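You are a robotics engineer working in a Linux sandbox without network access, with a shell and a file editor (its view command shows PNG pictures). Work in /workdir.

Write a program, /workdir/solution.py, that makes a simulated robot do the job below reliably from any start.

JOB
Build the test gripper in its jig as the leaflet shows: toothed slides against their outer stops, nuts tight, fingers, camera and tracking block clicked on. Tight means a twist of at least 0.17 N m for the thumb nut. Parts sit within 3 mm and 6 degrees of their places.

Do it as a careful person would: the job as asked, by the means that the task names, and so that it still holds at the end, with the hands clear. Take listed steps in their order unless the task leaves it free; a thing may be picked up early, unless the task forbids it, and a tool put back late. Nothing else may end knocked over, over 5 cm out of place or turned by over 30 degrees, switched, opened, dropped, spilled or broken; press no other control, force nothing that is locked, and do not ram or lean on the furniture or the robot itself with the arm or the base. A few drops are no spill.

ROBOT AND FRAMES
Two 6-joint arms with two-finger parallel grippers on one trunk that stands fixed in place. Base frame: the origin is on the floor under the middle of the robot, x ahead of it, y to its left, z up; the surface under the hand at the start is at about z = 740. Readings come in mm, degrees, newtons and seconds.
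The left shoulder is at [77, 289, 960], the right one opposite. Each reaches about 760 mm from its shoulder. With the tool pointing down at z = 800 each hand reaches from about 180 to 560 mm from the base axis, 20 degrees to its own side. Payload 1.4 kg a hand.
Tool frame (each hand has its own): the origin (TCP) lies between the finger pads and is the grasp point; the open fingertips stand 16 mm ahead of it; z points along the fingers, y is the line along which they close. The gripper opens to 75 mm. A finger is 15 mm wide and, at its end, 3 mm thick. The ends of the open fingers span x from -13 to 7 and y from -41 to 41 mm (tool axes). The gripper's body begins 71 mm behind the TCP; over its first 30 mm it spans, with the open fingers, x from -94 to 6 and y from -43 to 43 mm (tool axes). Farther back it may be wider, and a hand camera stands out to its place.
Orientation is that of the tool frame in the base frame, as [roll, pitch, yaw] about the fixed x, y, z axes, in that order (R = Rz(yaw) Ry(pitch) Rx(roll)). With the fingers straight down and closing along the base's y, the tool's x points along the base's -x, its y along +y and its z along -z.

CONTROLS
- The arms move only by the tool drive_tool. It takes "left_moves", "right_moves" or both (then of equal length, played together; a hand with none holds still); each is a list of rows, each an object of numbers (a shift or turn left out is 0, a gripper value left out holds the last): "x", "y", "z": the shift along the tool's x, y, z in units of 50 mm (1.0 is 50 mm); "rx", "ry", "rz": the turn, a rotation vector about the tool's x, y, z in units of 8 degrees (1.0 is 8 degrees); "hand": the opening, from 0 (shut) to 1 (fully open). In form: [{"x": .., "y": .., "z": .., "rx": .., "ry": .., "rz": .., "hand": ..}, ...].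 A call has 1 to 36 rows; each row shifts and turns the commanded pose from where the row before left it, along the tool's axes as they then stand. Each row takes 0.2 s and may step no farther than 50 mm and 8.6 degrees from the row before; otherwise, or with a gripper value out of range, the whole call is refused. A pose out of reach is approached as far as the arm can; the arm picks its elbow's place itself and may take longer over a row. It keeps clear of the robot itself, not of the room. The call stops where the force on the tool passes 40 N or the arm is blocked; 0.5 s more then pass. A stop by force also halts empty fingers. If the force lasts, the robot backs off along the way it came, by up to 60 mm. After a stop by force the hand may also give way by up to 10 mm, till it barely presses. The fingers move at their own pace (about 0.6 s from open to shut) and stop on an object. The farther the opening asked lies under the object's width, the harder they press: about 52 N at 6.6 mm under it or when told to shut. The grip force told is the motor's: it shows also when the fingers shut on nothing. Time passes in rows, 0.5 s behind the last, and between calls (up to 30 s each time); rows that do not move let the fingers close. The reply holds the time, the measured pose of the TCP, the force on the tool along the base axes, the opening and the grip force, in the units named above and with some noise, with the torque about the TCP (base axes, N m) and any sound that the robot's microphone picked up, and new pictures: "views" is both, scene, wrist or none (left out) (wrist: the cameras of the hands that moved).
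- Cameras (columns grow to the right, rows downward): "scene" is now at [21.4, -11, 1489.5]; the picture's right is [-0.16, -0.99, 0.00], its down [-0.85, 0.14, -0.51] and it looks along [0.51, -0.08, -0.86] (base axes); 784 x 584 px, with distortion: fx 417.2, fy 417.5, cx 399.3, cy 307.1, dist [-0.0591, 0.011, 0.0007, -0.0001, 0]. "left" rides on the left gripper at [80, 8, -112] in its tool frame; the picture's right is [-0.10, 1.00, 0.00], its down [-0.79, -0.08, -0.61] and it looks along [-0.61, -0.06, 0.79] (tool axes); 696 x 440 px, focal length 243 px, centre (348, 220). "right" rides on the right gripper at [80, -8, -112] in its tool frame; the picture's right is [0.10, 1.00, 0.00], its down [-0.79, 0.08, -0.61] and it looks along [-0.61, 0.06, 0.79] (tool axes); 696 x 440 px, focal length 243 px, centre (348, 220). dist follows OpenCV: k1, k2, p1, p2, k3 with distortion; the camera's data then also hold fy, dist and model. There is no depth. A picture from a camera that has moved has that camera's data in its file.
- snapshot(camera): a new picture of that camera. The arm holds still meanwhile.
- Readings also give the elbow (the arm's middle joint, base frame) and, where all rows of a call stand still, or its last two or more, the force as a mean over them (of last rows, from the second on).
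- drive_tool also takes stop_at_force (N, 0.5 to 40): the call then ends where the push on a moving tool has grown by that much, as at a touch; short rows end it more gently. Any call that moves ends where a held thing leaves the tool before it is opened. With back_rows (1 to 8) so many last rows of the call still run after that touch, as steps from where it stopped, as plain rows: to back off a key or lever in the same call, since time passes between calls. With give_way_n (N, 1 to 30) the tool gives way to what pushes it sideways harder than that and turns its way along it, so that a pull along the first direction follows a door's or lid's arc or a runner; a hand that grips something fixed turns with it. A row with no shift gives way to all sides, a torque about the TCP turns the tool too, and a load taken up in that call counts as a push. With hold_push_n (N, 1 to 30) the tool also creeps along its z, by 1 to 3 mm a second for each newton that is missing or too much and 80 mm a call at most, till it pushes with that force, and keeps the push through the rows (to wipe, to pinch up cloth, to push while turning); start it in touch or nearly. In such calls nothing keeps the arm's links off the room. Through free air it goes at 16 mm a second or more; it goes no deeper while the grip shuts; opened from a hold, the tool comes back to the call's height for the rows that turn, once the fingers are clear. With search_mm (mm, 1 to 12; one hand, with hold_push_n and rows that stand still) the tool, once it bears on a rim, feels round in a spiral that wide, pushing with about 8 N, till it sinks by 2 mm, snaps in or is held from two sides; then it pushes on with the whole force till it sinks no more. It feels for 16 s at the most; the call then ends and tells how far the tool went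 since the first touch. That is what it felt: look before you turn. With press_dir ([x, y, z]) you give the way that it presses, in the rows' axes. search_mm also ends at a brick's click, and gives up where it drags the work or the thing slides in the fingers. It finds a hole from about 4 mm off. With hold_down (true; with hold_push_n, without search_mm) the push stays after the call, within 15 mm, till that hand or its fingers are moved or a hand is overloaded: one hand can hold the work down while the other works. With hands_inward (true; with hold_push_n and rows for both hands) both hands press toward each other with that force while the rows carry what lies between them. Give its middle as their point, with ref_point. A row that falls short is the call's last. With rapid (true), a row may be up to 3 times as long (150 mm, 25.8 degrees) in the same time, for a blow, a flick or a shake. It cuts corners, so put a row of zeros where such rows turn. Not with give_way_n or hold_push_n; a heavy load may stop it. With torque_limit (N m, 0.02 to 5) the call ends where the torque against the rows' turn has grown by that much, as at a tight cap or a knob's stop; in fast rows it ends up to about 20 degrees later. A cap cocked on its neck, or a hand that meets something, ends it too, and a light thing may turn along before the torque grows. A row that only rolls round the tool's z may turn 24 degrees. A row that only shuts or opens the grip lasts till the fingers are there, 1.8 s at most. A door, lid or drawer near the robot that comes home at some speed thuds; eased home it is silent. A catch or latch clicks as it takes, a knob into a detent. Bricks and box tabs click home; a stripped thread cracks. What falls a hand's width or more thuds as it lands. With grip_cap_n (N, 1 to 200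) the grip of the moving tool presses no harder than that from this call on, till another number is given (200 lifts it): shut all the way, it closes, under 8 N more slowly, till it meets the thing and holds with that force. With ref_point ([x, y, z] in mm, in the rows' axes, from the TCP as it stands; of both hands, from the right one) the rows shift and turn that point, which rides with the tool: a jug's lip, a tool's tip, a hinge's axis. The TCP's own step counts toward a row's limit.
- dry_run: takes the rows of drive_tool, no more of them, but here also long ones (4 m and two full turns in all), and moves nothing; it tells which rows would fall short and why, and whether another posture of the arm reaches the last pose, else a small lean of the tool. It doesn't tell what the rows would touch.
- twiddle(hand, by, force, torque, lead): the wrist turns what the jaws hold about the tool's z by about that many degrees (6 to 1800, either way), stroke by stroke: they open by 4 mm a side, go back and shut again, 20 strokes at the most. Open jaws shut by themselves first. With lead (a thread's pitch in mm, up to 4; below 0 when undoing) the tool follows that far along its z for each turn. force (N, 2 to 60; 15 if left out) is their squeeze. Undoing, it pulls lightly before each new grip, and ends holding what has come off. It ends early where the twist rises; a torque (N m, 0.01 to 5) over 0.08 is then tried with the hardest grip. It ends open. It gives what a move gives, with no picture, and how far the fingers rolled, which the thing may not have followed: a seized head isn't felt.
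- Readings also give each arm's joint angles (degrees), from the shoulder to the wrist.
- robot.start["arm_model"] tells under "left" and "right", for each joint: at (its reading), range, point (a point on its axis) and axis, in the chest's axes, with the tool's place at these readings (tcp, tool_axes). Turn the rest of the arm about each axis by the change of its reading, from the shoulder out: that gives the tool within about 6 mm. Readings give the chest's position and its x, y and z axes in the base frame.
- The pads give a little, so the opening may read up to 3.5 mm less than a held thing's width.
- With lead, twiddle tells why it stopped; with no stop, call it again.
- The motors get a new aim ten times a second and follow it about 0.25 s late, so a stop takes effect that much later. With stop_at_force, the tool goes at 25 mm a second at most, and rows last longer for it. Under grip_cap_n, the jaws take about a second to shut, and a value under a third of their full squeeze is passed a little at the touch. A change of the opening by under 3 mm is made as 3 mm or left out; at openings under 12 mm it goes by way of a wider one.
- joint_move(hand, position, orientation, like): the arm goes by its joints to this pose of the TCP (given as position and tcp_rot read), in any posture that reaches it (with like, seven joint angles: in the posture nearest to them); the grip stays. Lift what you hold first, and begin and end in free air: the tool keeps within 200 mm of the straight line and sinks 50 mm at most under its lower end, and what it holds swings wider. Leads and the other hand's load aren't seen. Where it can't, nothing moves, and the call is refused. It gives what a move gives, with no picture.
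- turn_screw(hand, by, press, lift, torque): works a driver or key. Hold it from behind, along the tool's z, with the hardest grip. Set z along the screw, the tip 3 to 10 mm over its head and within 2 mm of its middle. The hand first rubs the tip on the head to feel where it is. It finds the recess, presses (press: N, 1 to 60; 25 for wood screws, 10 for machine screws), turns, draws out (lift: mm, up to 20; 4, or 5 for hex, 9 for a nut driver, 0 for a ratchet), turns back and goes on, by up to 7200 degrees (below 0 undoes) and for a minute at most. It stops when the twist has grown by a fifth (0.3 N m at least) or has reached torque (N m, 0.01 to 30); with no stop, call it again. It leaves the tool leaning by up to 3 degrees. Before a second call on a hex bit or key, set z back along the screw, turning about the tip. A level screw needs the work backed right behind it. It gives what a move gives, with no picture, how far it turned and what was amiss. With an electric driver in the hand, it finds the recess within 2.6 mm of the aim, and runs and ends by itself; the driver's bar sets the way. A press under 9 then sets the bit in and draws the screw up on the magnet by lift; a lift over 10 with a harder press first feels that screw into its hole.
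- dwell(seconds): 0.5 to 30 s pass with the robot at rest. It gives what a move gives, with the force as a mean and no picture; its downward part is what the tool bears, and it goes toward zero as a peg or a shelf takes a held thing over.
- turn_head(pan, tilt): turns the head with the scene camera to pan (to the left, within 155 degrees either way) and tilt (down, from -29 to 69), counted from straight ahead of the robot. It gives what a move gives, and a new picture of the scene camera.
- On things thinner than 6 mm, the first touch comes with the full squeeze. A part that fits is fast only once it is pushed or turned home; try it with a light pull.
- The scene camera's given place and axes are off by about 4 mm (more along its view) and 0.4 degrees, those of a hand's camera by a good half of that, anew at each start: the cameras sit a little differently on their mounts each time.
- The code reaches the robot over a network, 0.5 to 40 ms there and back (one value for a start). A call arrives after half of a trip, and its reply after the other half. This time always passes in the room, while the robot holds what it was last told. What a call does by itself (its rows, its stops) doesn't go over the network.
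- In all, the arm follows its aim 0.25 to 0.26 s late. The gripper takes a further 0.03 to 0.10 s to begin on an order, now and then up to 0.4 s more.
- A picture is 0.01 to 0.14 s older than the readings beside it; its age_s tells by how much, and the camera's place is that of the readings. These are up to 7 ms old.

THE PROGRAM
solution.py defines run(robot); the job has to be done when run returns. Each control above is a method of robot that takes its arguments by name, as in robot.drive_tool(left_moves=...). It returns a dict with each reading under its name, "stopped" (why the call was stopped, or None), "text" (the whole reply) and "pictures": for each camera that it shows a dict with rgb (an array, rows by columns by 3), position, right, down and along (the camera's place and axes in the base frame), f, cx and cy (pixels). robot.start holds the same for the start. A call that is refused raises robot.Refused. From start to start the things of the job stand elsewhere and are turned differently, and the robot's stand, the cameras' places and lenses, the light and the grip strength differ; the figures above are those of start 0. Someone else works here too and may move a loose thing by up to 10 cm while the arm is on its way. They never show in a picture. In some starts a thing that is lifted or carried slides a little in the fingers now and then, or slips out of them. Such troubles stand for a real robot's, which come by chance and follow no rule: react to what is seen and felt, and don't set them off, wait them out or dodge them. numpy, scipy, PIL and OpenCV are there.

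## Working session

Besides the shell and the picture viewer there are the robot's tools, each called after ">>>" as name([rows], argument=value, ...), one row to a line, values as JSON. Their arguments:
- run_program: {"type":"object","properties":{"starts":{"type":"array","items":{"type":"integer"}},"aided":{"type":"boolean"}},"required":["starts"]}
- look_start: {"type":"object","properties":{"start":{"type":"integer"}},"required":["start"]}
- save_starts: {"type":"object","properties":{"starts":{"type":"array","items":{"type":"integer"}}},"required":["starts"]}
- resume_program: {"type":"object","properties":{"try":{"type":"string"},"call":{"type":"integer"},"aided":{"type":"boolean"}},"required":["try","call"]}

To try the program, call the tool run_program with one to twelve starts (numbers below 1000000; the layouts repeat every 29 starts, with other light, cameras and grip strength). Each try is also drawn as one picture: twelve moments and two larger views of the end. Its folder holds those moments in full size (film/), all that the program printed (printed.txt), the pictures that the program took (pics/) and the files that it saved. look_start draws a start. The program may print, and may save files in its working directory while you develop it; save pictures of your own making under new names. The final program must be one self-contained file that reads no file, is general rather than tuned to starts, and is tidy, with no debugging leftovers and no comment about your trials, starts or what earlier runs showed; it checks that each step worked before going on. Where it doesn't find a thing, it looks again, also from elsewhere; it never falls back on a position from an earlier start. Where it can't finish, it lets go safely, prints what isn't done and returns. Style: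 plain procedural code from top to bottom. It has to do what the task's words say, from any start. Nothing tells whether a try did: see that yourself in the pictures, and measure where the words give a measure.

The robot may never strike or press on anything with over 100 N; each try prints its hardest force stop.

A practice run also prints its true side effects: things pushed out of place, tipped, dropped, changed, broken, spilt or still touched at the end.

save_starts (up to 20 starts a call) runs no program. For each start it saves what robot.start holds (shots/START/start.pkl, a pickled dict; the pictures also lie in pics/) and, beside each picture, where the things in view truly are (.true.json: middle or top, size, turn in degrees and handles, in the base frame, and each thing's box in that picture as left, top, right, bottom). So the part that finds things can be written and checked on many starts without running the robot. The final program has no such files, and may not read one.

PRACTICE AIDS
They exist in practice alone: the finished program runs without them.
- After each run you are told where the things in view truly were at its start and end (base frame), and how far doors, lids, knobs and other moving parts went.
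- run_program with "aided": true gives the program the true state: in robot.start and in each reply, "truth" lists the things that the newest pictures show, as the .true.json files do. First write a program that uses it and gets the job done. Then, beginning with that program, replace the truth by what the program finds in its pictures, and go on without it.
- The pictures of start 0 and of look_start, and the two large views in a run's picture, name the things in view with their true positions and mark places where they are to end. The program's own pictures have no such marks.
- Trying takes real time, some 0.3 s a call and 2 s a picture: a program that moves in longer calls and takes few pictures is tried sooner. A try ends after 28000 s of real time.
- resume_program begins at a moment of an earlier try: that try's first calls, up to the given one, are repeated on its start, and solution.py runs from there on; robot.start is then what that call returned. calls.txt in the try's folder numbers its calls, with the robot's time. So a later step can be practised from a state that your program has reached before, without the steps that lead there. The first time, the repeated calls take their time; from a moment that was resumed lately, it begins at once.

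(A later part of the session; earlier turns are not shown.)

View /workdir/w/ov0.png

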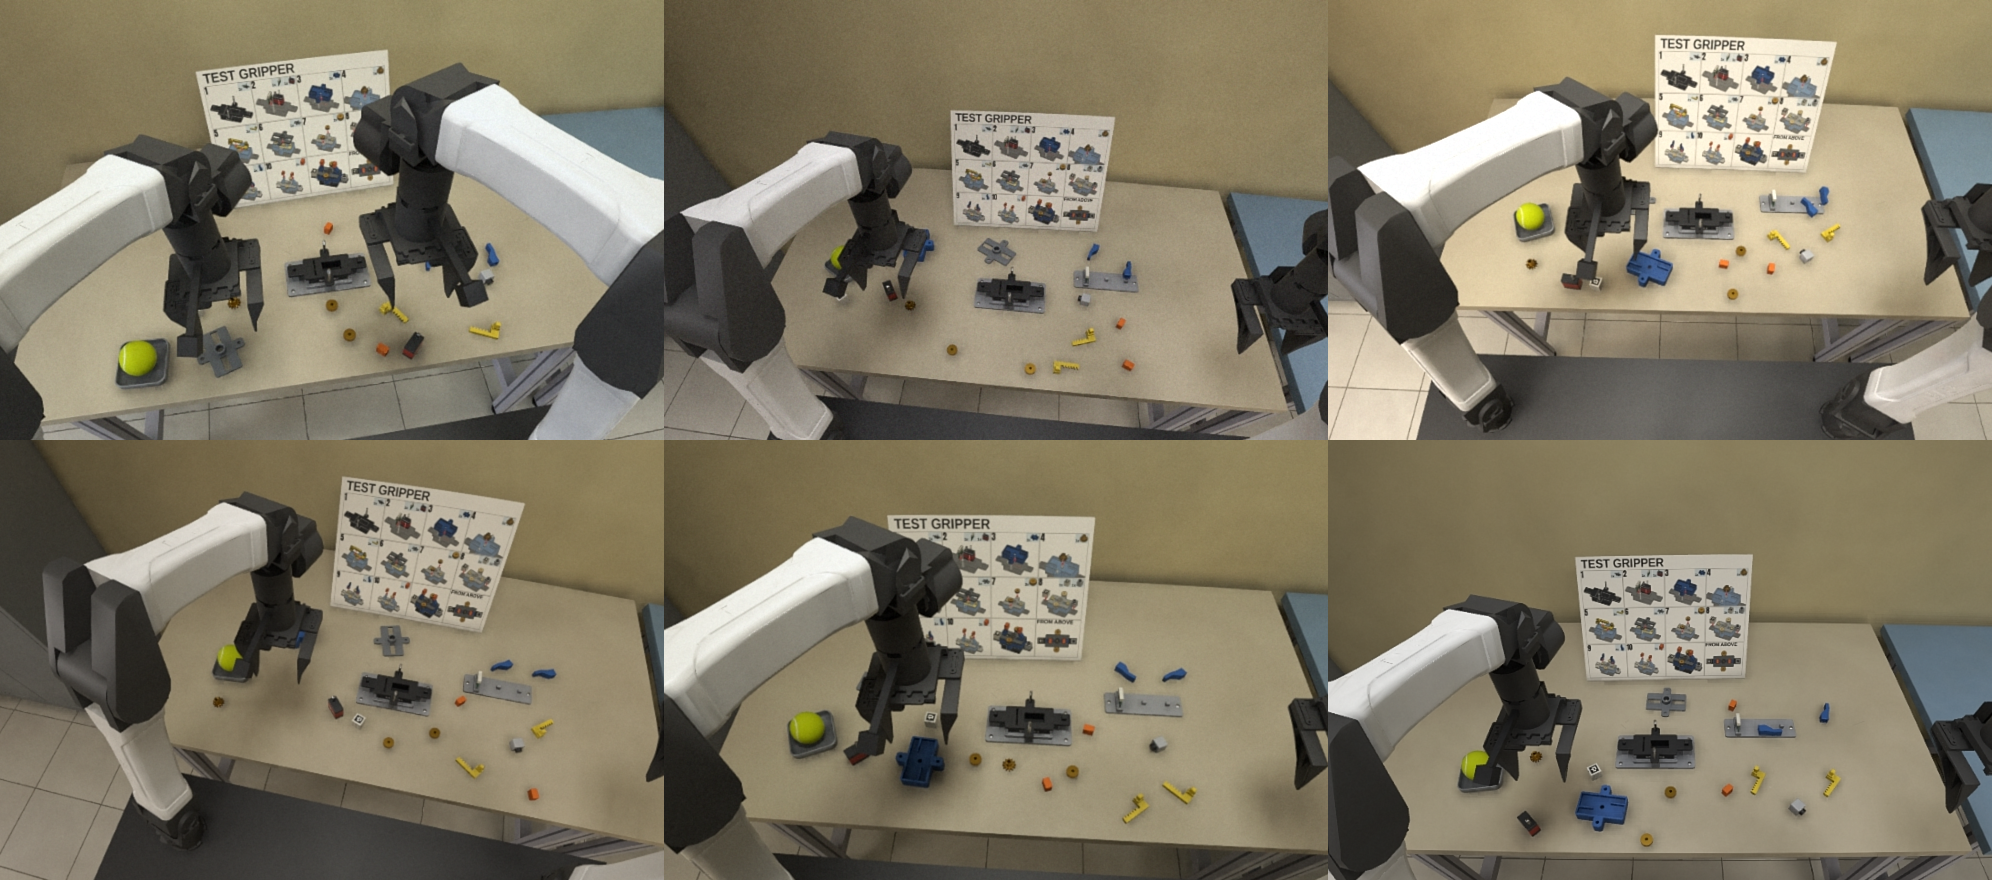

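```bash
cd /workdir; mkdir -p src; cat > src/x0.py <<'E'
import numpy as np, pickle, time, os, sys
from scipy.spatial.transform import Rotation as Rot
def rpy(a): return Rot.from_euler('xyz',a,degrees=True).as_matrix()
def Rz(d): return Rot.from_euler('z',d,degrees=True).as_matrix()
def Ry(d): return Rot.from_euler('y',d,degrees=True).as_matrix()
def Rx(d): return Rot.from_euler('x',d,degrees=True).as_matrix()
DOWN=np.diag([-1.,1,-1])
S={}
LOG=[]
def init(robot):
    S['robot']=robot; S['r']=robot.start
    for h in('left','right'):
        S[h]=(np.array(robot.start[h+'_position']),rpy(robot.start[h+'_tcp_rot']))
def rows_to(p0,R0,p1,R1,step=40,ang=8):
    rv=Rot.from_matrix(R0.T@R1).as_rotvec(degrees=True)
    n=max(1,int(np.ceil(max(np.linalg.norm(p1-p0)/step,np.linalg.norm(rv)/ang))))
    out=[]
    for i in range(n):
        Ri=R0@Rot.from_rotvec(rv*i/n,degrees=True).as_matrix()
        d=Ri.T@(p1-p0)/n/50
        out.append(dict(x=d[0],y=d[1],z=d[2],rx=rv[0]/n/8,ry=rv[1]/n/8,rz=rv[2]/n/8))
    return [{k:float(v) for k,v in r.items()} for r in out]
def move(h,p,R=None,hand=None,step=40,**kw):
    p0,R0=S[h]; p=np.array(p,float)
    if R is None: R=R0
    rows=rows_to(p0,R0,p,R,step)
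    if hand is not None: rows[0]['hand']=hand
    for i in range(0,len(rows),36):
        r=S['robot'].drive_tool(**{h+'_moves':rows[i:i+36]},**kw)
    S[h]=(p,R); S['r']=r
    Rm=rpy(r[h+'_tcp_rot'])
    print(h,'t',r['time'],'cmd',p.round(1),'err',(np.array(r[h+'_position'])-p).round(1),Rot.from_matrix(Rm@R.T).as_rotvec(degrees=True).round(1),'F',r[h+'_ft_force'],'q',r[h+'_joint angles'],r['stopped'])
    return r
def snap(c):
    r=S['robot'].snapshot(camera=c); LOG.append(r); return r
def dump():
    pickle.dump(LOG,open('log.pkl','wb'))
E
cat > src/e1.py <<'E'
def run(robot):
    init(robot)
    print(os.getcwd(), os.path.exists('/workdir/src'), sys.version, os.cpu_count())
    print([a for a in dir(robot) if not a.startswith('_')])
    r=move('left',[300,420,1000],DOWN); print(r['text'])
    r=snap('scene'); print(r['text'])
    h='right'
    move(h,[400,-200,1000],DOWN)
    for y in(-90,-10,70):
        az=np.degrees(np.arctan2(y+300,600))
        for z in(980,900):
            move(h,[660,y,z],Rz(10)@Ry(-55)@DOWN)
            snap(h)
        move(h,[660,y,1000],Rz(10)@Ry(-55)@DOWN)
    move(h,[450,-200,1000],DOWN)
    dump()
E
cat src/x0.py src/e1.py > solution.py
python3 - <<'E'
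import pickle,numpy as np,cv2
d=pickle.load(open('/workdir/shots/1/start.pkl','rb'))['pictures']['scene']
def ray(u,v):
    K=np.array([[d['f'],0,d['cx']],[0,d['fy'],d['cy']],[0,0,1]])
    x,y=cv2.undistortPoints(np.array([[[u,v]]],float),K,d['dist'])[0,0]
    return x*d['right']+y*d['down']+d['along']
for uv in[(350,226),(498,232)]:
    r=ray(*uv); print(d['position']+r*(740-d['position'][2])/r[2])
for uv in[(347,111),(510,117)]:
    r=ray(*uv); print([ (d['position']+r*(z-d['position'][2])/r[2]).round() for z in(900,950,1000)])
E
```

```text
[712.11356713 211.45632034 740.        ]
[ 728.04449808 -217.47752791  740.        ]
[array([1029.,  254.,  900.]), array([943., 233., 950.]), array([ 858.,  212., 1000.])]
[array([1045., -236.,  900.]), array([ 958., -215.,  950.]), array([ 871., -195., 1000.])]
```

```bash
cd /workdir; cat > src/e1.py <<'E'
def run(robot):
    init(robot)
    print(os.getcwd(), os.path.exists('/workdir/src'), sys.version, os.cpu_count())
    print([a for a in dir(robot) if not a.startswith('_')])
    r=move('left',[300,420,1000],DOWN); print(r['text'])
    r=snap('scene'); print(r['text'])
    for h,s in(('right',-1),('left',1)):
        move(h,[400,s*200,1000],DOWN)
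        for y in(150*s,50*s):
            for x,z in((745,1010),(740,930),(715,850)):
                move(h,[x,y,z],Rz(-5*s)@Ry(-65)@DOWN)
                snap(h)
            move(h,[660,y,1000],Rz(-5*s)@Ry(-65)@DOWN)
        move(h,[300,s*420,1000],DOWN)
    dump()
E
cat src/x0.py src/e1.py > solution.py
```

```text
(no output)
```

>>> run_program(starts=[1])

```text
start 1: the program ran to its end; ended at 33 s after 34 calls; force stops 0; side effects: none; picture: runs/004_start1/film.png
truly, at the start (base frame, mm): servo motor middle [469.0, 337.0, 766.0], turned 31.0 degrees; driver card middle [565.0, -164.0, 762.0], turned -90.0 degrees; guide deck middle [630.0, 305.0, 752.0], turned -179.0 degrees; brass pinion middle [438.0, 280.0, 749.0], turned -162.0 degrees; toothed slide middle [308.0, -115.0, 753.0], turned 87.0 degrees; toothed slide middle [389.0, -154.0, 753.0], turned -72.0 degrees; slotted cover middle [636.0, 80.0, 748.0], turned 60.0 degrees; rubber fingertip middle [327.0, -257.0, 749.0], turned 153.0 degrees; rubber fingertip middle [436.0, -248.0, 749.0], turned 61.0 degrees; thumb nut middle [325.0, 151.0, 748.0], turned 24.0 degrees; gripper finger middle [656.0, -189.0, 748.0], turned -105.0 degrees; thumb nut middle [297.0, -32.0, 748.0], turned 36.0 degrees; gripper finger middle [603.0, -277.0, 751.0], turned 89.0 degrees; wrist camera middle [495.0, -158.0, 752.0], turned 62.0 degrees; tracking block middle [439.0, 457.0, 752.0], turned -127.0 degrees; gripper housing middle [495.0, 30.0, 779.0], turned -90.0 degrees
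truly, at the end (base frame, mm): servo motor middle [469.0, 337.0, 766.0], turned 31.0 degrees; driver card middle [565.0, -164.0, 762.0], turned -90.0 degrees; guide deck middle [630.0, 305.0, 752.0], turned -179.0 degrees; brass pinion middle [438.0, 280.0, 749.0], turned -162.0 degrees; toothed slide middle [308.0, -115.0, 753.0], turned 87.0 degrees; toothed slide middle [389.0, -154.0, 753.0], turned -72.0 degrees; slotted cover middle [636.0, 80.0, 748.0], turned 60.0 degrees; rubber fingertip middle [327.0, -257.0, 749.0], turned 153.0 degrees; rubber fingertip middle [436.0, -248.0, 749.0], turned 61.0 degrees; thumb nut middle [325.0, 151.0, 748.0], turned 24.0 degrees; gripper finger middle [656.0, -189.0, 748.0], turned -105.0 degrees; thumb nut middle [297.0, -32.0, 748.0], turned 36.0 degrees; gripper finger middle [603.0, -277.0, 751.0], turned 89.0 degrees; wrist camera middle [495.0, -158.0, 752.0], turned 62.0 degrees; tracking block middle [439.0, 457.0, 752.0], turned -127.0 degrees; tennis ball middle [547.0, 480.0, 777.0], turned -121.0 degrees
q [14.4, 56.7, 0.0, 54.1, 7.0, 98.2, 4.4] None
right t 8.1 cmd [ 715. -150.  850.] err [-14.7  -3.1   1.5] [-0.1  1.6 -0.1] F [5.2, 0.6, -0.9] q [14.8, 55.3, 0.0, 74.7, -13.1, 98.9, 4.5] None
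right t 9.4 cmd [ 660. -150. 1000.] err [-11.6  -2.3  -5. ] [-0.3  2.2 -0.1] F [4.5, 1.0, -0.1] q [16.5, 33.5, 0.0, 78.3, 5.9, 100.3, 5.2] None
right t 10.6 cmd [ 745.  -50. 1010.] err [-33.6 -29.4   2.1] [ 0.1  1.  -0. ] F [-3.4, -2.0, -1.2] q [21.8, 64.4, 0.0, 19.9, 32.6, 104.9, 7.7] None
right t 11.7 cmd [740. -50. 930.] err [-36.5 -30.4  -8.6] [-0.5  2.5  0.1] F [3.0, 2.2, 1.1] q [22.0, 57.1, 0.0, 53.6, 7.8, 105.2, 7.8] None
right t 12.8 cmd [715. -50. 850.] err [-37.5 -29.6  -1.5] [-0.2  1.7  0. ] F [1.0, 0.8, 0.5] q [23.2, 56.2, 0.0, 73.3, -11.6, 106.2, 8.3] None
right t 14.2 cmd [ 660.  -50. 1000.] err [-35.2 -31.3  -6.6] [-0.4  2.2 -0. ] F [-2.1, -1.6, -2.5] q [25.4, 34.5, 0.0, 76.8, 7.5, 108.2, 9.5] None
right t 17.3 cmd [ 300. -420. 1000.] err [-36.3 -26.9   9.9] [ 0.2  1.6 -0.2] F [-1.2, 2.0, -2.3] q [-30.4, 5.1, 0.0, 92.8, 83.7, 90.7, -30.2] None
left t 19.2 cmd [ 400.  200. 1000.] err [-0.3  0.   1.3] [ 0.  -0.3  0. ] F [-3.9, 1.6, -2.3] q [14.6, 29.0, 0.0, 63.1, 87.6, 90.0, 14.7] None
left t 21.5 cmd [ 745.  150. 1010.] err [-10.3  -0.5   7.5] [-0.5  0.6 -0.1] F [-2.5, 0.7, 0.2] q [14.2, 64.7, 0.0, 18.5, 32.7, 98.0, 4.5] None
left t 22.7 cmd [740. 150. 930.] err [-17.1  -0.4 -17.6] [ 0.4  4.1 -0.2] F [7.1, -2.3, -0.6] q [14.5, 57.6, 0.0, 53.8, 8.1, 98.1, 4.5] None
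left t 23.8 cmd [715. 150. 850.] err [-15.4   2.9  -1.7] [ 0.1  2.2 -0.1] F [4.4, -0.5, -1.7] q [14.8, 55.7, 0.0, 74.2, -12.4, 98.7, 4.6] None
left t 25.1 cmd [ 660.  150. 1000.] err [-12.2   2.2  -4.7] [ 0.3  2.7 -0. ] F [0.5, 0.4, -1.6] q [16.5, 33.6, 0.0, 77.7, 6.9, 100.2, 5.3] None
left t 26.5 cmd [ 745.   50. 1010.] err [-33.   26.8   4. ] [-0.4  0.6 -0.2] F [-2.7, -0.1, 0.4] q [21.9, 65.7, 0.0, 17.3, 33.6, 104.8, 7.8] None
left t 27.6 cmd [740.  50. 930.] err [-38.   28.4 -13.6] [ 0.5  3.  -0.4] F [6.5, -3.3, 1.3] q [22.2, 57.6, 0.0, 53.6, 7.9, 105.0, 7.9] None
left t 28.8 cmd [715.  50. 850.] err [-38.5  28.   -2.2] [ 0.   1.7 -0.3] F [3.9, -1.5, -0.3] q [23.3, 56.2, 0.0, 73.6, -11.9, 106.0, 8.4] None
left t 30.1 cmd [ 660.   50. 1000.] err [-35.5  28.2  -8.9] [ 0.4  2.6 -0.1] F [-3.0, 1.6, -0.8] q [25.7, 34.9, 0.0, 76.4, 7.8, 108.1, 9.7] None
left t 33.2 cmd [ 300.  420. 1000.] err [-35.8  24.4   8.6] [-0.1  1.5  0. ] F [1.8, -0.9, 0.4] q [-29.8, 4.7, 0.0, 93.4, 83.2, 90.6, -29.9] None
```

```bash
cd /workdir; ls runs/004_start1 runs/004_start1/*/; head -60 runs/004_start1/printed.txt | cut -c1-250; head -8 runs/004_start1/calls.txt | cut -c1-300
```

```text
runs/004_start1:
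calls.txt
film
film.png
log.pkl
pics
printed.txt
solution.py

runs/004_start1/film/:
00_0s.png
01_2s.png
02_2s.png
03_7s.png
04_13s.png
05_13s.png
06_19s.png
07_19s.png
08_25s.png
09_33s.png
10_33s.png
11_33s.png

runs/004_start1/pics/:
000_left.json
000_left.png
000_right.json
000_right.png
000_scene.json
000_scene.png
002_scene.json
002_scene.png
005_right.json
005_right.png
008_right.json
008_right.png
010_right.json
010_right.png
013_right.json
013_right.png
015_right.json
015_right.png
018_right.json
018_right.png
024_left.json
024_left.png
026_left.json
026_left.png
028_left.json
028_left.png
032_left.json
032_left.png
034_left.json
034_left.png
036_left.json
036_left.png
/workdir/runs/004_start1 True 3.13.15 (main, Aug  5 2026, 12:25:43) [GCC 15.3.0] 2
['Refused', 'start']
left t 1.6 cmd [ 300.  420. 1000.] err [-0.7  1.3 -0.5] [ 0.7 -0.1  0.3] F [0.1, -0.1, 0.2] q [-22.9, 7.7, 0.0, 92.0, 80.0, 90.6, -22.6] None
time: 1.6
left_position: [299.3, 421.3, 999.5]
left_tcp_rot: [179.3, 0.1, -179.7]
left_ft_force: [0.1, -0.1, 0.2]
left_wrist_torque: [0.0, 0.01, 0.05]
left_grip_width: 75.0
left_grasp_force: 0.0
left_joint angles: [-22.9, 7.7, 0.0, 92.0, 80.0, 90.6, -22.6]
left_elbow: [110.9, 321.2, 1222.2]
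right_position: [289.3, -420.4, 969.0]
right_tcp_rot: [-179.1, -0.2, 179.9]
right_ft_force: [0.1, -0.4, -0.3]
right_wrist_torque: [-0.02, 0.02, 0.04]
right_grip_width: 75.0
right_grasp_force: 0.0
right_joint angles: [-23.3, 5.7, 0.0, 101.1, 73.1, 90.9, -23.2]
right_elbow: [101.9, -317.9, 1223.1]
left joints allow a turn about the tool's z of: [100.0, -150.0]
chest position: [-0.1, -0.0, 960.0]
chest axes: [[1.0, 0.0, 0.0], [0.0, 1.0, 0.0], [0.0, 0.0, 1.0]]
head pan, tilt: [5.1, 59.9]
taken
right t 3.5 cmd [ 400. -200. 1000.] err [0.6 1.2 0.8] [ 0.2 -0.4  0. ] F [-3.3, -1.0, -0.6] q [14.7, 29.2, 0.0, 62.8, 87.5, 89.9, 14.7] None
right t 5.8 cmd [ 745. -150. 1010.] err [-12.1   1.1   0.6] [0.1 1.6 0.1] F [-3.9, -1.1, 0.1] q [14.3, 64.4, 0.0, 20.0, 32.5, 98.2, 4.4] None
right t 7.0 cmd [ 740. -150.  930.] err [-14.2  -0.2  -6.4] [-0.1  2.5  0.1] F [3.8, 0.9, 0.2] q [14.4, 56.7, 0.0, 54.1, 7.0, 98.2, 4.4] None
right t 8.1 cmd [ 715. -150.  850.] err [-14.7  -3.1   1.5] [-0.1  1.6 -0.1] F [5.2, 0.6, -0.9] q [14.8, 55.3, 0.0, 74.7, -13.1, 98.9, 4.5] None
right t 9.4 cmd [ 660. -150. 1000.] err [-11.6  -2.3  -5. ] [-0.3  2.2 -0.1] F [4.5, 1.0, -0.1] q [16.5, 33.5, 0.0, 78.3, 5.9, 100.3, 5.2] None
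right t 10.6 cmd [ 745.  -50. 1010.] err [-33.6 -29.4   2.1] [ 0.1  1.  -0. ] F [-3.4, -2.0, -1.2] q [21.8, 64.4, 0.0, 19.9, 32.6, 104.9, 7.7] None
right t 11.7 cmd [740. -50. 930.] err [-36.5 -30.4  -8.6] [-0.5  2.5  0.1] F [3.0, 2.2, 1.1] q [22.0, 57.1, 0.0, 53.6, 7.8, 105.2, 7.8] None
right t 12.8 cmd [715. -50. 850.] err [-37.5 -29.6  -1.5] [-0.2  1.7  0. ] F [1.0, 0.8, 0.5] q [23.2, 56.2, 0.0, 73.3, -11.6, 106.2, 8.3] None
right t 14.2 cmd [ 660.  -50. 1000.] err [-35.2 -31.3  -6.6] [-0.4  2.2 -0. ] F [-2.1, -1.6, -2.5] q [25.4, 34.5, 0.0, 76.8, 7.5, 108.2, 9.5] None
right t 17.3 cmd [ 300. -420. 1000.] err [-36.3 -26.9   9.9] [ 0.2  1.6 -0.2] F [-1.2, 2.0, -2.3] q [-30.4, 5.1, 0.0, 92.8, 83.7, 90.7, -30.2] None
left t 19.2 cmd [ 400.  200. 1000.] err [-0.3  0.   1.3] [ 0.  -0.3  0. ] F [-3.9, 1.6, -2.3] q [14.6, 29.0, 0.0, 63.1, 87.6, 90.0, 14.7] None
left t 21.5 cmd [ 745.  150. 1010.] err [-10.3  -0.5   7.5] [-0.5  0.6 -0.1] F [-2.5, 0.7, 0.2] q [14.2, 64.7, 0.0, 18.5, 32.7, 98.0, 4.5] None
left t 22.7 cmd [740. 150. 930.] err [-17.1  -0.4 -17.6] [ 0.4  4.1 -0.2] F [7.1, -2.3, -0.6] q [14.5, 57.6, 0.0, 53.8, 8.1, 98.1, 4.5] None
left t 23.8 cmd [715. 150. 850.] err [-15.4   2.9  -1.7] [ 0.1  2.2 -0.1] F [4.4, -0.5, -1.7] q [14.8, 55.7, 0.0, 74.2, -12.4, 98.7, 4.6] None
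left t 25.1 cmd [ 660.  150. 1000.] err [-12.2   2.2  -4.7] [ 0.3  2.7 -0. ] F [0.5, 0.4, -1.6] q [16.5, 33.6, 0.0, 77.7, 6.9, 100.2, 5.3] None
left t 26.5 cmd [ 745.   50. 1010.] err [-33.   26.8   4. ] [-0.4  0.6 -0.2] F [-2.7, -0.1, 0.4] q [21.9, 65.7, 0.0, 17.3, 33.6, 104.8, 7.8] None
left t 27.6 cmd [740.  50. 930.] err [-38.   28.4 -13.6] [ 0.5  3.  -0.4] F [6.5, -3.3, 1.3] q [22.2, 57.6, 0.0, 53.6, 7.9, 105.0, 7.9] None
left t 28.8 cmd [715.  50. 850.] err [-38.5  28.   -2.2] [ 0.   1.7 -0.3] F [3.9, -1.5, -0.3] q [23.3, 56.2, 0.0, 73.6, -11.9, 106.0, 8.4] None
left t 30.1 cmd [ 660.   50. 1000.] err [-35.5  28.2  -8.9] [ 0.4  2.6 -0.1] F [-3.0, 1.6, -0.8] q [25.7, 34.9, 0.0, 76.4, 7.8, 108.1, 9.7] None
left t 33.2 cmd [ 300.  420. 1000.] err [-35.8  24.4   8.6] [-0.1  1.5  0. ] F [1.8, -0.9, 0.4] q [-29.8, 4.7, 0.0, 93.4, 83.2, 90.6, -29.9] None
1 1.6 s drive_tool
2 1.6 s snapshot
3 3.5 s drive_tool
4 5.8 s drive_tool
5 5.8 s snapshot
6 7.0 s drive_tool
7 7.0 s snapshot
8 8.1 s drive_tool
```

```bash
cd /workdir; python3 -c "
import cv2,numpy as np
P='runs/004_start1/pics/'
ims=[cv2.imread(P+n+'.png')[::-1,::-1][150:] for n in['024_left','032_left','013_right','005_right','026_left','034_left','015_right','008_right','028_left','036_left','018_right','010_right']]
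cv2.imwrite('w/a.png',np.vstack([np.hstack([ims[i],ims[i+3]]) for i in(0,4,8)]))
"
```

```text
(no output)
```

View /workdir/w/a.png

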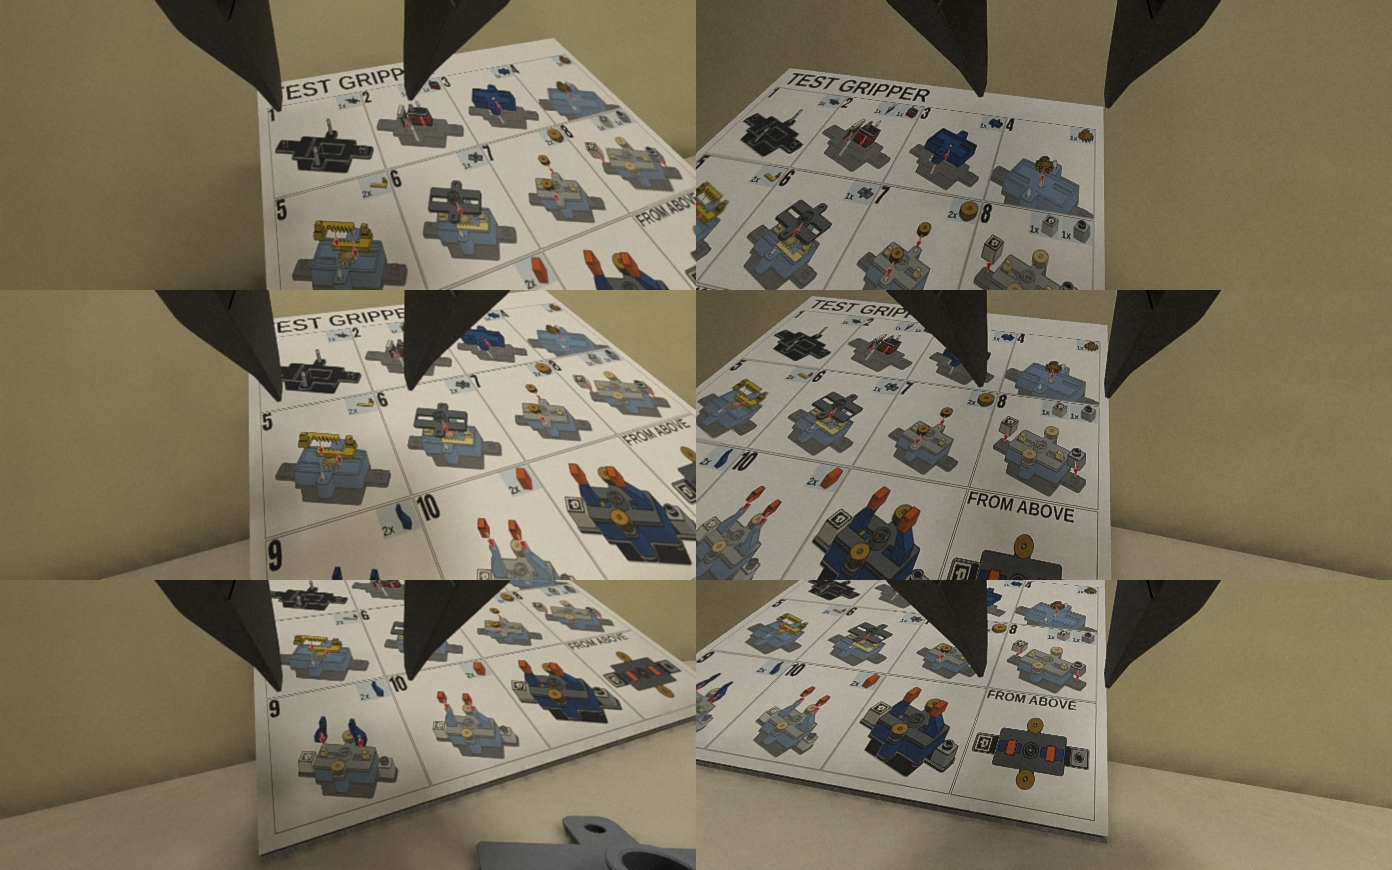

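```bash
cd /workdir; python3 -c "
import cv2,numpy as np
P='runs/004_start1/pics/'
def g(n): return cv2.imread(P+n+'.png')[::-1,::-1][150:]
def z(n,x,y,w=130,h=115,s=4):
    c=g(n)[y:y+h,x:x+w]; c=cv2.resize(c,(w*s,h*s),interpolation=cv2.INTER_CUBIC)
    return np.clip(c*1.5,0,255).astype('uint8')
a=np.hstack([z('024_left',262,90),z('005_right',115,80),z('005_right',190,90)])
b=np.hstack([z('005_right',285,105),z('024_left',280,175),z('024_left',410,145)])
cv2.imwrite('w/a.png',np.vstack([a,b]))
a=np.hstack([z('005_right',140,175),z('008_right',280,100),z('028_left',270,115)])
b=np.hstack([z('026_left',450,175),z('008_right',110,175),z('010_right',275,110)])
cv2.imwrite('w/b.png',np.vstack([a,b]))
"
```

```text
(no output)
```

View /workdir/w/a.png

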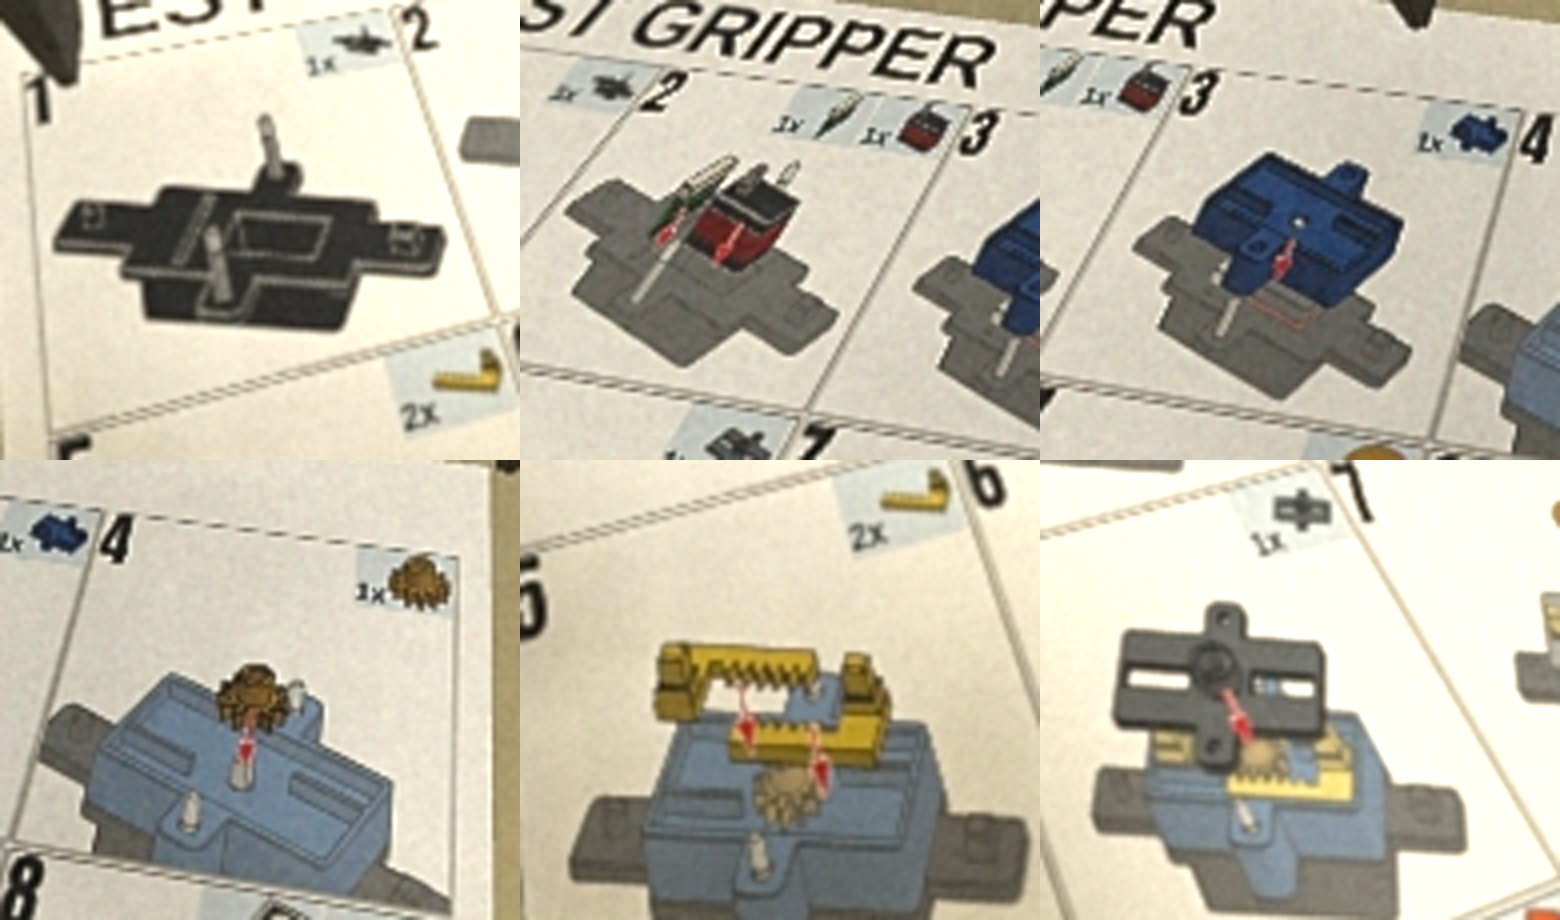

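View /workdir/w/b.png

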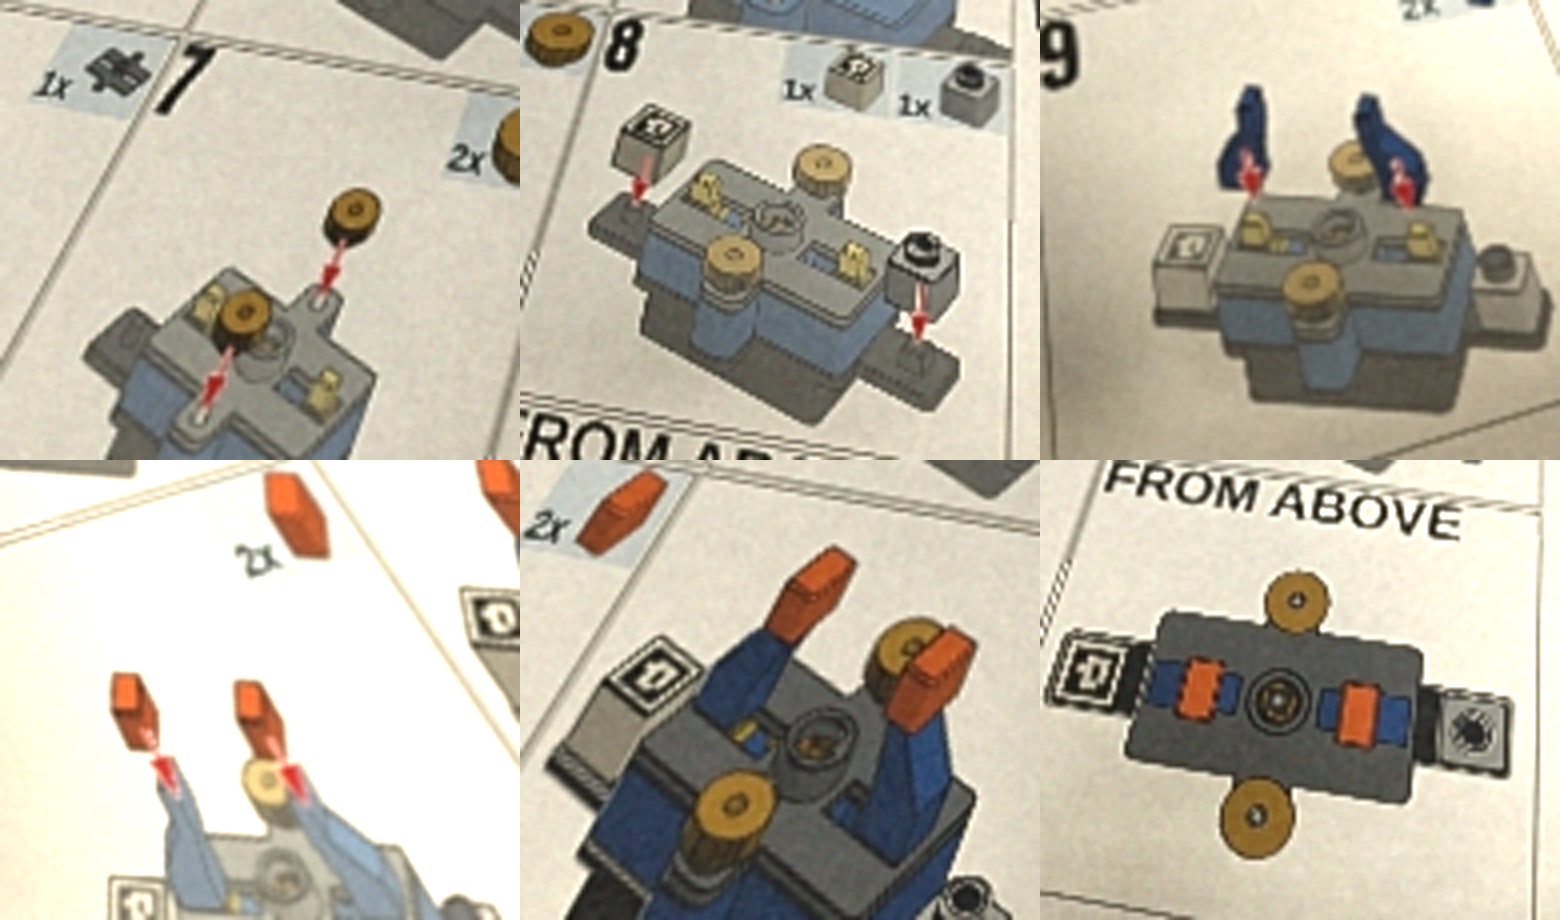

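```bash
cd /workdir; grep -o '{"name": "gripper housing[^}]*}' shots/1/pics/000_scene.true.json; cat >> src/x0.py <<'E'
CAMP={'left':np.array([80.,8,-112]),'right':np.array([80.,-8,-112])}
def goto(h,p,R,hand=None,step=40):
    """move, then re-base the command on the reading"""
    return move(h,p,R,hand,step)
def look(h,target,yaw,pitch,dist,off=25):
    # the target lies 'off' degrees from the camera's axis, on the free side
    R=Rz(yaw)@Ry(-pitch)@DOWN
    a=np.radians(37.6-off)
    d=R@np.array([-np.sin(a),0,np.cos(a)])
    cam=np.array(target,float)-d*dist
    p=cam-R@CAMP[h]
    return p,R
E
cat > src/e2.py <<'E'
def run(robot):
    init(robot)
    T={}
    print(robot.start.keys())
    print(robot.start.get('truth'))
    move('left',[300,420,1000],DOWN)
    snap('scene')
    J=np.array([495,30,770.])
    for h,s in(('right',-1),('left',1)):
        move(h,[400,s*100,950],DOWN)
        for yaw in(-s*110,-s*70,-s*30,0,s*40,s*70):
            for pitch,dist in((0,175),(25,160)):
                if pitch and (abs(yaw)>75 or yaw*s>30): continue
                p,R=look(h,J,yaw,pitch,dist)
                p[2]=max(p[2],845)
                move(h,p,R); r=snap(h)
        move(h,[400,s*100,950],DOWN)
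        if h=='right':
            tg=[(565,-164,762),(308,-115,753),(389,-154,753),(327,-257,749),(436,-248,749),(656,-189,748),(297,-32,748),(603,-277,751),(495,-158,752)]
        else:
            tg=[(469,337,766),(630,305,752),(438,280,749),(636,80,748),(325,151,748),(439,457,752)]
        for t in tg:
            az=np.degrees(np.arctan2(t[1]-s*300,t[0]-60))
            for yaw,pitch in((az-60,0),(az,0),(az,30 if t[0]>400 else 15),(az+60,0)):
                p,R=look(h,t,yaw,pitch,130)
                p[2]=max(p[2],822 if h=='left' else 808)
                if np.hypot(p[0]-495,p[1]-30)<150: p[2]=max(p[2],845)
                if np.hypot(p[0]-547,p[1]-480)<120: p[2]=max(p[2],845)
                move(h,p,R); r=snap(h); r['tg']=t
            move(h,S[h][0]+[0,0,40],Rz(az)@DOWN)
        move(h,[300,s*420,1000],DOWN)
    print(r['truth'])
    dump()
E
cat src/x0.py src/e2.py > solution.py
```

```text
{"name": "gripper housing", "centre": [495.0, 30.0, 779.0], "size": [168.0, 96.0, 66.0], "yaw": -90.0, "tilt": 0, "foot_top_z": [746.0, 812.0], "box": [372, 266, 440, 306]}
```

>>> run_program(starts=[1], aided=true)

```text
start 1: the program ran to its end; ended at 178 s after 179 calls; force stops 0; side effects: none; picture: runs/005_start1/film.png
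truly, at the start (base frame, mm): servo motor middle [469.0, 337.0, 766.0], turned 31.0 degrees; driver card middle [565.0, -164.0, 762.0], turned -90.0 degrees; guide deck middle [630.0, 305.0, 752.0], turned -179.0 degrees; brass pinion middle [438.0, 280.0, 749.0], turned -162.0 degrees; toothed slide middle [308.0, -115.0, 753.0], turned 87.0 degrees; toothed slide middle [389.0, -154.0, 753.0], turned -72.0 degrees; slotted cover middle [636.0, 80.0, 748.0], turned 60.0 degrees; rubber fingertip middle [327.0, -257.0, 749.0], turned 153.0 degrees; rubber fingertip middle [436.0, -248.0, 749.0], turned 61.0 degrees; thumb nut middle [325.0, 151.0, 748.0], turned 24.0 degrees; gripper finger middle [656.0, -189.0, 748.0], turned -105.0 degrees; thumb nut middle [297.0, -32.0, 748.0], turned 36.0 degrees; gripper finger middle [603.0, -277.0, 751.0], turned 89.0 degrees; wrist camera middle [495.0, -158.0, 752.0], turned 62.0 degrees; tracking block middle [439.0, 457.0, 752.0], turned -127.0 degrees; gripper housing middle [495.0, 30.0, 779.0], turned -90.0 degrees
truly, at the end (base frame, mm): driver card middle [565.0, -164.0, 762.0], turned -90.0 degrees; guide deck middle [630.0, 305.0, 752.0], turned -179.0 degrees; brass pinion middle [438.0, 280.0, 749.0], turned -162.0 degrees; toothed slide middle [308.0, -115.0, 753.0], turned 87.0 degrees; toothed slide middle [389.0, -154.0, 753.0], turned -72.0 degrees; slotted cover middle [636.0, 80.0, 748.0], turned 60.0 degrees; rubber fingertip middle [327.0, -257.0, 749.0], turned 153.0 degrees; rubber fingertip middle [436.0, -248.0, 749.0], turned 61.0 degrees; thumb nut middle [325.0, 151.0, 748.0], turned 24.0 degrees; gripper finger middle [656.0, -189.0, 748.0], turned -105.0 degrees; thumb nut middle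 [297.0, -32.0, 748.0], turned 36.0 degrees; gripper finger middle [603.0, -277.0, 751.0], turned 89.0 degrees; wrist camera middle [495.0, -158.0, 752.0], turned 62.0 degrees; tennis ball middle [547.0, 480.0, 777.0], turned -121.0 degrees; small grey dish middle [547.0, 480.0, 750.0], turned -121.0 degrees
, -1.2] q [21.3, -11.0, 0.0, 127.2, 87.5, 151.0, 108.3] None
left t 177.7 cmd [ 300.  420. 1000.] err [-52.2 -62.1 -17.9] [ 47.5 -48.1  64.3] F [0.3, 0.9, 0.0] q [22.3, -10.3, 0.0, 127.3, 87.5, 150.8, 109.1] None
[{'name': 'servo motor', 'centre': [469.0, 337.0, 766.0], 'size': [40.0, 22.0, 53.0], 'yaw': 31.0, 'tilt': 0, 'foot_top_z': [740.0, 793.0]}, {'name': 'driver card', 'centre': [565.0, -164.0, 762.0], 'size': [8.0, 40.0, 35.0], 'yaw': -90.0, 'tilt': 3, 'foot_top_z': [745.0, 780.0]}, {'name': 'guide deck', 'centre': [630.0, 305.0, 752.0], 'size': [100.0, 96.0, 25.0], 'yaw': -179.0, 'tilt': 0, 'foot_top_z': [740.0, 765.0]}, {'name': 'brass pinion', 'centre': [438.0, 280.0, 749.0], 'size': [28.0, 28.0, 19.0], 'yaw': -162.0, 'tilt': 0, 'foot_top_z': [740.0, 759.0]}, {'name': 'toothed slide', 'centre': [308.0, -115.0, 753.0], 'size': [58.0, 28.0, 26.0], 'yaw': 87.0, 'tilt': 0, 'foot_top_z': [740.0, 766.0]}, {'name': 'toothed slide', 'centre': [389.0, -154.0, 753.0], 'size': [58.0, 28.0, 26.0], 'yaw': -72.0, 'tilt': 0, 'foot_top_z': [740.0, 766.0]}, {'name': 'slotted cover', 'centre': [636.0, 80.0, 748.0], 'size': [100.0, 96.0, 16.0], 'yaw': 60.0, 'tilt': 0, 'foot_top_z': [740.0, 756.0]}, {'name': 'rubber fingertip', 'centre': [327.0, -257.0, 749.0], 'size': [14.0, 22.0, 19.0], 'yaw': 153.0, 'tilt': 0, 'foot_top_z': [740.0, 759.0]}, {'name': 'rubber fingertip', 'centre': [436.0, -248.0, 749.0], 'size': [14.0, 22.0, 19.0], 'yaw': 61.0, 'tilt': 0, 'foot_top_z': [740.0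, 759.0]}, {'name': 'thumb nut', 'centre': [325.0, 151.0, 748.0], 'size': [25.0, 25.0, 16.0], 'yaw': 24.0, 'tilt': 0, 'foot_top_z': [740.0, 756.0]}, {'name': 'gripper finger', 'centre': [656.0, -189.0, 748.0], 'size': [22.0, 16.0, 54.0], 'yaw': -105.0, 'tilt': 90, 'foot_top_z': [740.0, 756.0]}, {'name': 'thumb nut', 'centre': [297.0, -32.0, 748.0], 'size': [25.0, 25.0, 16.0], 'yaw': 36.0, 'tilt': 0, 'foot_top_z': [740.0, 756.0]}, {'name': 'gripper finger', 'centre': [603.0, -277.0, 751.0], 'size': [22.0, 16.0, 54.0], 'yaw': 89.0, 'tilt': 98, 'foot_top_z': [740.0, 763.0]}, {'name': 'wrist camera', 'centre': [495.0, -158.0, 752.0], 'size': [24.0, 24.0, 30.0], 'yaw': 62.0, 'tilt': 90, 'foot_top_z': [740.0, 764.0]}, {'name': 'tracking block', 'centre': [439.0, 457.0, 752.0], 'size': [24.0, 24.0, 24.0], 'yaw': -127.0, 'tilt': 0, 'foot_top_z': [740.0, 764.0]}, {'name': 'tennis ball', 'centre': [547.0, 480.0, 777.0], 'size': [66.0, 66.0, 66.0], 'yaw': -121.0, 'tilt': 0, 'foot_top_z': [744.0, 810.0]}]
```

```bash
cd /workdir; grep -E '^(left|right) t' runs/005_start1/printed.txt | cut -c1-200 | sed 's/  */ /g' | awk 'NR<=14 || NR%6==0'; python3 - <<'E'
import pickle
L=pickle.load(open('/workdir/runs/005_start1/log.pkl','rb'))
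print(L[3].keys()); print(L[3]['text'])
E
```

```text
left t 1.6 cmd [ 300. 420. 1000.] err [-0.7 1.3 -0.5] [ 0.7 -0.1 0.3] F [0.1, -0.1, 0.2] q [-22.9, 7.7, 0.0, 92.0, 80.0, 90.6, -22.6] None
right t 3.9 cmd [ 400. -100. 950.] err [-0.2 -0.3 1.2] [ 0.2 -0. -0. ] F [-6.3, -3.1, -2.1] q [27.4, 37.6, 0.0, 61.1, 81.3, 89.8, 27.4] None
right t 5.8 cmd [473.2 66.6 845. ] err [ -47.9 -108.4 68.6] [ 0.5 -0.1 -71. ] F [-5.9, -4.6, -1.5] q [35.6, 57.3, 0.0, 34.6, 87.6, 90.0, -3.5] None
right t 7.4 cmd [501.8 72. 845. ] err [ -62.7 -138.2 64.8] [ -0.3 0.1 -70.6] F [4.0, 2.5, 0.4] q [28.9, 54.3, 0.0, 41.2, 84.7, 90.1, 29.5] None
right t 8.7 cmd [495.1 53.6 845. ] err [ -74.3 -120. 65.3] [ -0. 0.2 -70.6] F [2.6, 1.2, 0.7] q [35.2, 25.0, 0.0, 90.2, 44.1, 104.1, 33.2] None
right t 10.4 cmd [527.2 57.8 845. ] err [ -91.8 -152.7 67.5] [ 0.6 -0.5 -70.4] F [2.8, 1.7, 0.6] q [23.4, 40.2, 0.0, 65.5, 73.6, 90.1, 63.8] None
right t 11.8 cmd [510.2 48. 845. ] err [ -90.2 -131.1 65. ] [ -0.1 0.2 -70.5] F [2.8, 1.2, -0.2] q [35.0, 30.5, 0.0, 81.2, 61.8, 114.0, 74.2] None
right t 13.3 cmd [536.8 38. 845. ] err [-117. -148.9 63.7] [ 0.1 -0.1 -70.4] F [3.3, 2.7, 1.7] q [21.5, 30.2, 0.0, 82.4, 67.2, 90.0, 91.9] None
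right t 14.7 cmd [517.2 38. 845. ] err [-104. -129.7 66.9] [ 1. 0.2 -70.5] F [-3.1, -2.5, -1.5] q [34.4, 34.9, 0.0, 73.8, 77.4, 113.6, 106.4] None
right t 15.9 cmd [532.2 9.2 845. ] err [-127.3 -113.2 65. ] [-12.6 -8.6 -46.7] F [3.5, 2.9, 0.8] q [30.0, 28.9, 0.0, 82.9, 73.1, 104.0, 117.5] None
right t 16.6 cmd [516.8 -6.6 845. ] err [-112.6 -98.6 64.5] [-14.1 -4.8 -17. ] F [1.7, 1.3, 0.4] q [29.8, 28.8, 0.0, 83.2, 73.0, 104.0, 117.6] None
right t 18.8 cmd [ 400. -100. 950.] err [-114.3 -28. 49.3] [-12.9 -6.5 -29.2] F [0.2, 0.5, 0.2] q [36.9, 12.2, 0.0, 86.2, 87.6, 103.0, 66.9] None
right t 20.8 cmd [ 607.2 -194.8 808. ] err [-182.2 -144.8 104.9] [-13. -6.8 -28.7] F [3.2, -0.9, 0.2] q [-6.2, 21.3, 0.0, 93.3, 60.6, 103.7, 67.1] None
right t 22.9 cmd [ 612.8 -142.8 808. ] err [-156.6 -156.4 97.9] [-12.4 -6.9 -29.5] F [2.8, 0.1, 0.8] q [4.0, 36.2, 0.0, 73.7, 67.6, 103.8, 18.1] None
right t 30.5 cmd [ 358.6 -128.1 808. ] err [-117.2 -39.9 52.7] [-13.4 -6.3 -28.6] F [0.7, -0.7, -0.1] q [34.9, 2.1, 0.0, 129.7, 54.2, 103.3, 87.7] None
right t 42.5 cmd [ 433. -125.7 808. ] err [-126.5 -73.8 63.7] [-12.8 -6.9 -29.3] F [-1.8, 0.0, -0.9] q [26.0, 14.7, 0.0, 113.7, 54.8, 104.0, 31.9] None
right t 53.2 cmd [ 371.2 -241.8 808. ] err [-164. 11.5 75.9] [-13.5 -4.3 -13.5] F [1.7, -0.2, -0.1] q [38.7, -19.1, 0.0, 142.6, 51.5, 112.6, 40.3] None
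right t 65.0 cmd [ 448. -197.1 808. ] err [-160.6 -55.4 92.3] [ -9.8 -11.9 -33. ] F [-1.2, -1.0, -0.9] q [24.4, 0.8, 0.0, 123.7, 52.9, 105.0, -10.6] None
right t 77.2 cmd [ 665.7 -137.6 848. ] err [-172. -168.6 135.9] [-10. -11.6 -32.6] F [4.2, -0.6, 1.8] q [1.8, 42.7, 0.0, 44.2, 85.2, 102.9, 23.2] None
right t 90.3 cmd [ 637.4 -316.3 808. ] err [-260.9 -132.4 150.5] [-10.2 -11.8 -32.4] F [-2.1, 1.6, -0.3] q [-27.9, 9.1, 0.0, 99.2, 58.2, 97.4, 61.4] None
right t 102.1 cmd [ 541.6 -134.4 808. ] err [-142.4 -115.1 108.6] [ -9.8 -11.7 -33.3] F [-2.9, -0.8, -0.9] q [12.0, 20.1, 0.0, 94.7, 59.7, 104.0, 26.7] None
left t 114.5 cmd [473.2 -6.6 845. ] err [ 1.6 11.8 22.5] [-5.4 -4.1 27.6] F [-2.9, 3.8, -1.8] q [38.8, 67.4, 0.0, 25.3, 80.6, 89.9, -43.6] None
left t 122.6 cmd [517.2 22. 845. ] err [-47.6 36. 19.6] [ -4.4 -3.6 -17.3] F [2.8, -1.9, 1.5] q [30.4, 31.9, 0.0, 92.5, 26.3, 93.0, 13.2] None
left t 133.4 cmd [506.9 332.4 822. ] err [41.8 17.7 0.8] [ -3.9 -5.3 -28. ] F [3.7, 0.4, -1.2] q [-10.7, 38.4, 0.0, 93.6, 18.3, 68.9, -27.1] None
left t 143.6 cmd [662.4 346. 822. ] err [-194.4 76.5 6.2] [-8.8 -2.4 78.7] F [2.8, 0.8, -1.4] q [-24.9, 33.2, 0.0, 99.1, 43.5, 82.7, 114.8] None
left t 155.3 cmd [472.9 318.9 862. ] err [ 3.2 -93.4 28. ] [ 4.4 -10.8 53.6] F [0.2, 0.0, 0.1] q [8.8, 34.9, 0.0, 78.3, 60.9, 99.5, 59.1] None
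left t 163.9 cmd [317.6 99.3 822. ] err [172.9 38.5 -10.1] [ 11.7 -41.7 118.9] F [4.1, -3.4, -0.6] q [28.1, 69.2, 0.0, 38.1, 83.7, 124.1, 65.8] None
left t 173.8 cmd [489.8 469.4 845. ] err [-232.7 -94.9 144.8] [ 31.3 -22.1 52.7] F [1.6, 0.5, 1.7] q [-2.9, -20.0, 0.0, 120.5, 71.4, 126.2, 71.5] None
dict_keys(['stopped', 'text', 'taken', 'truth', 'pictures'])
taken
```

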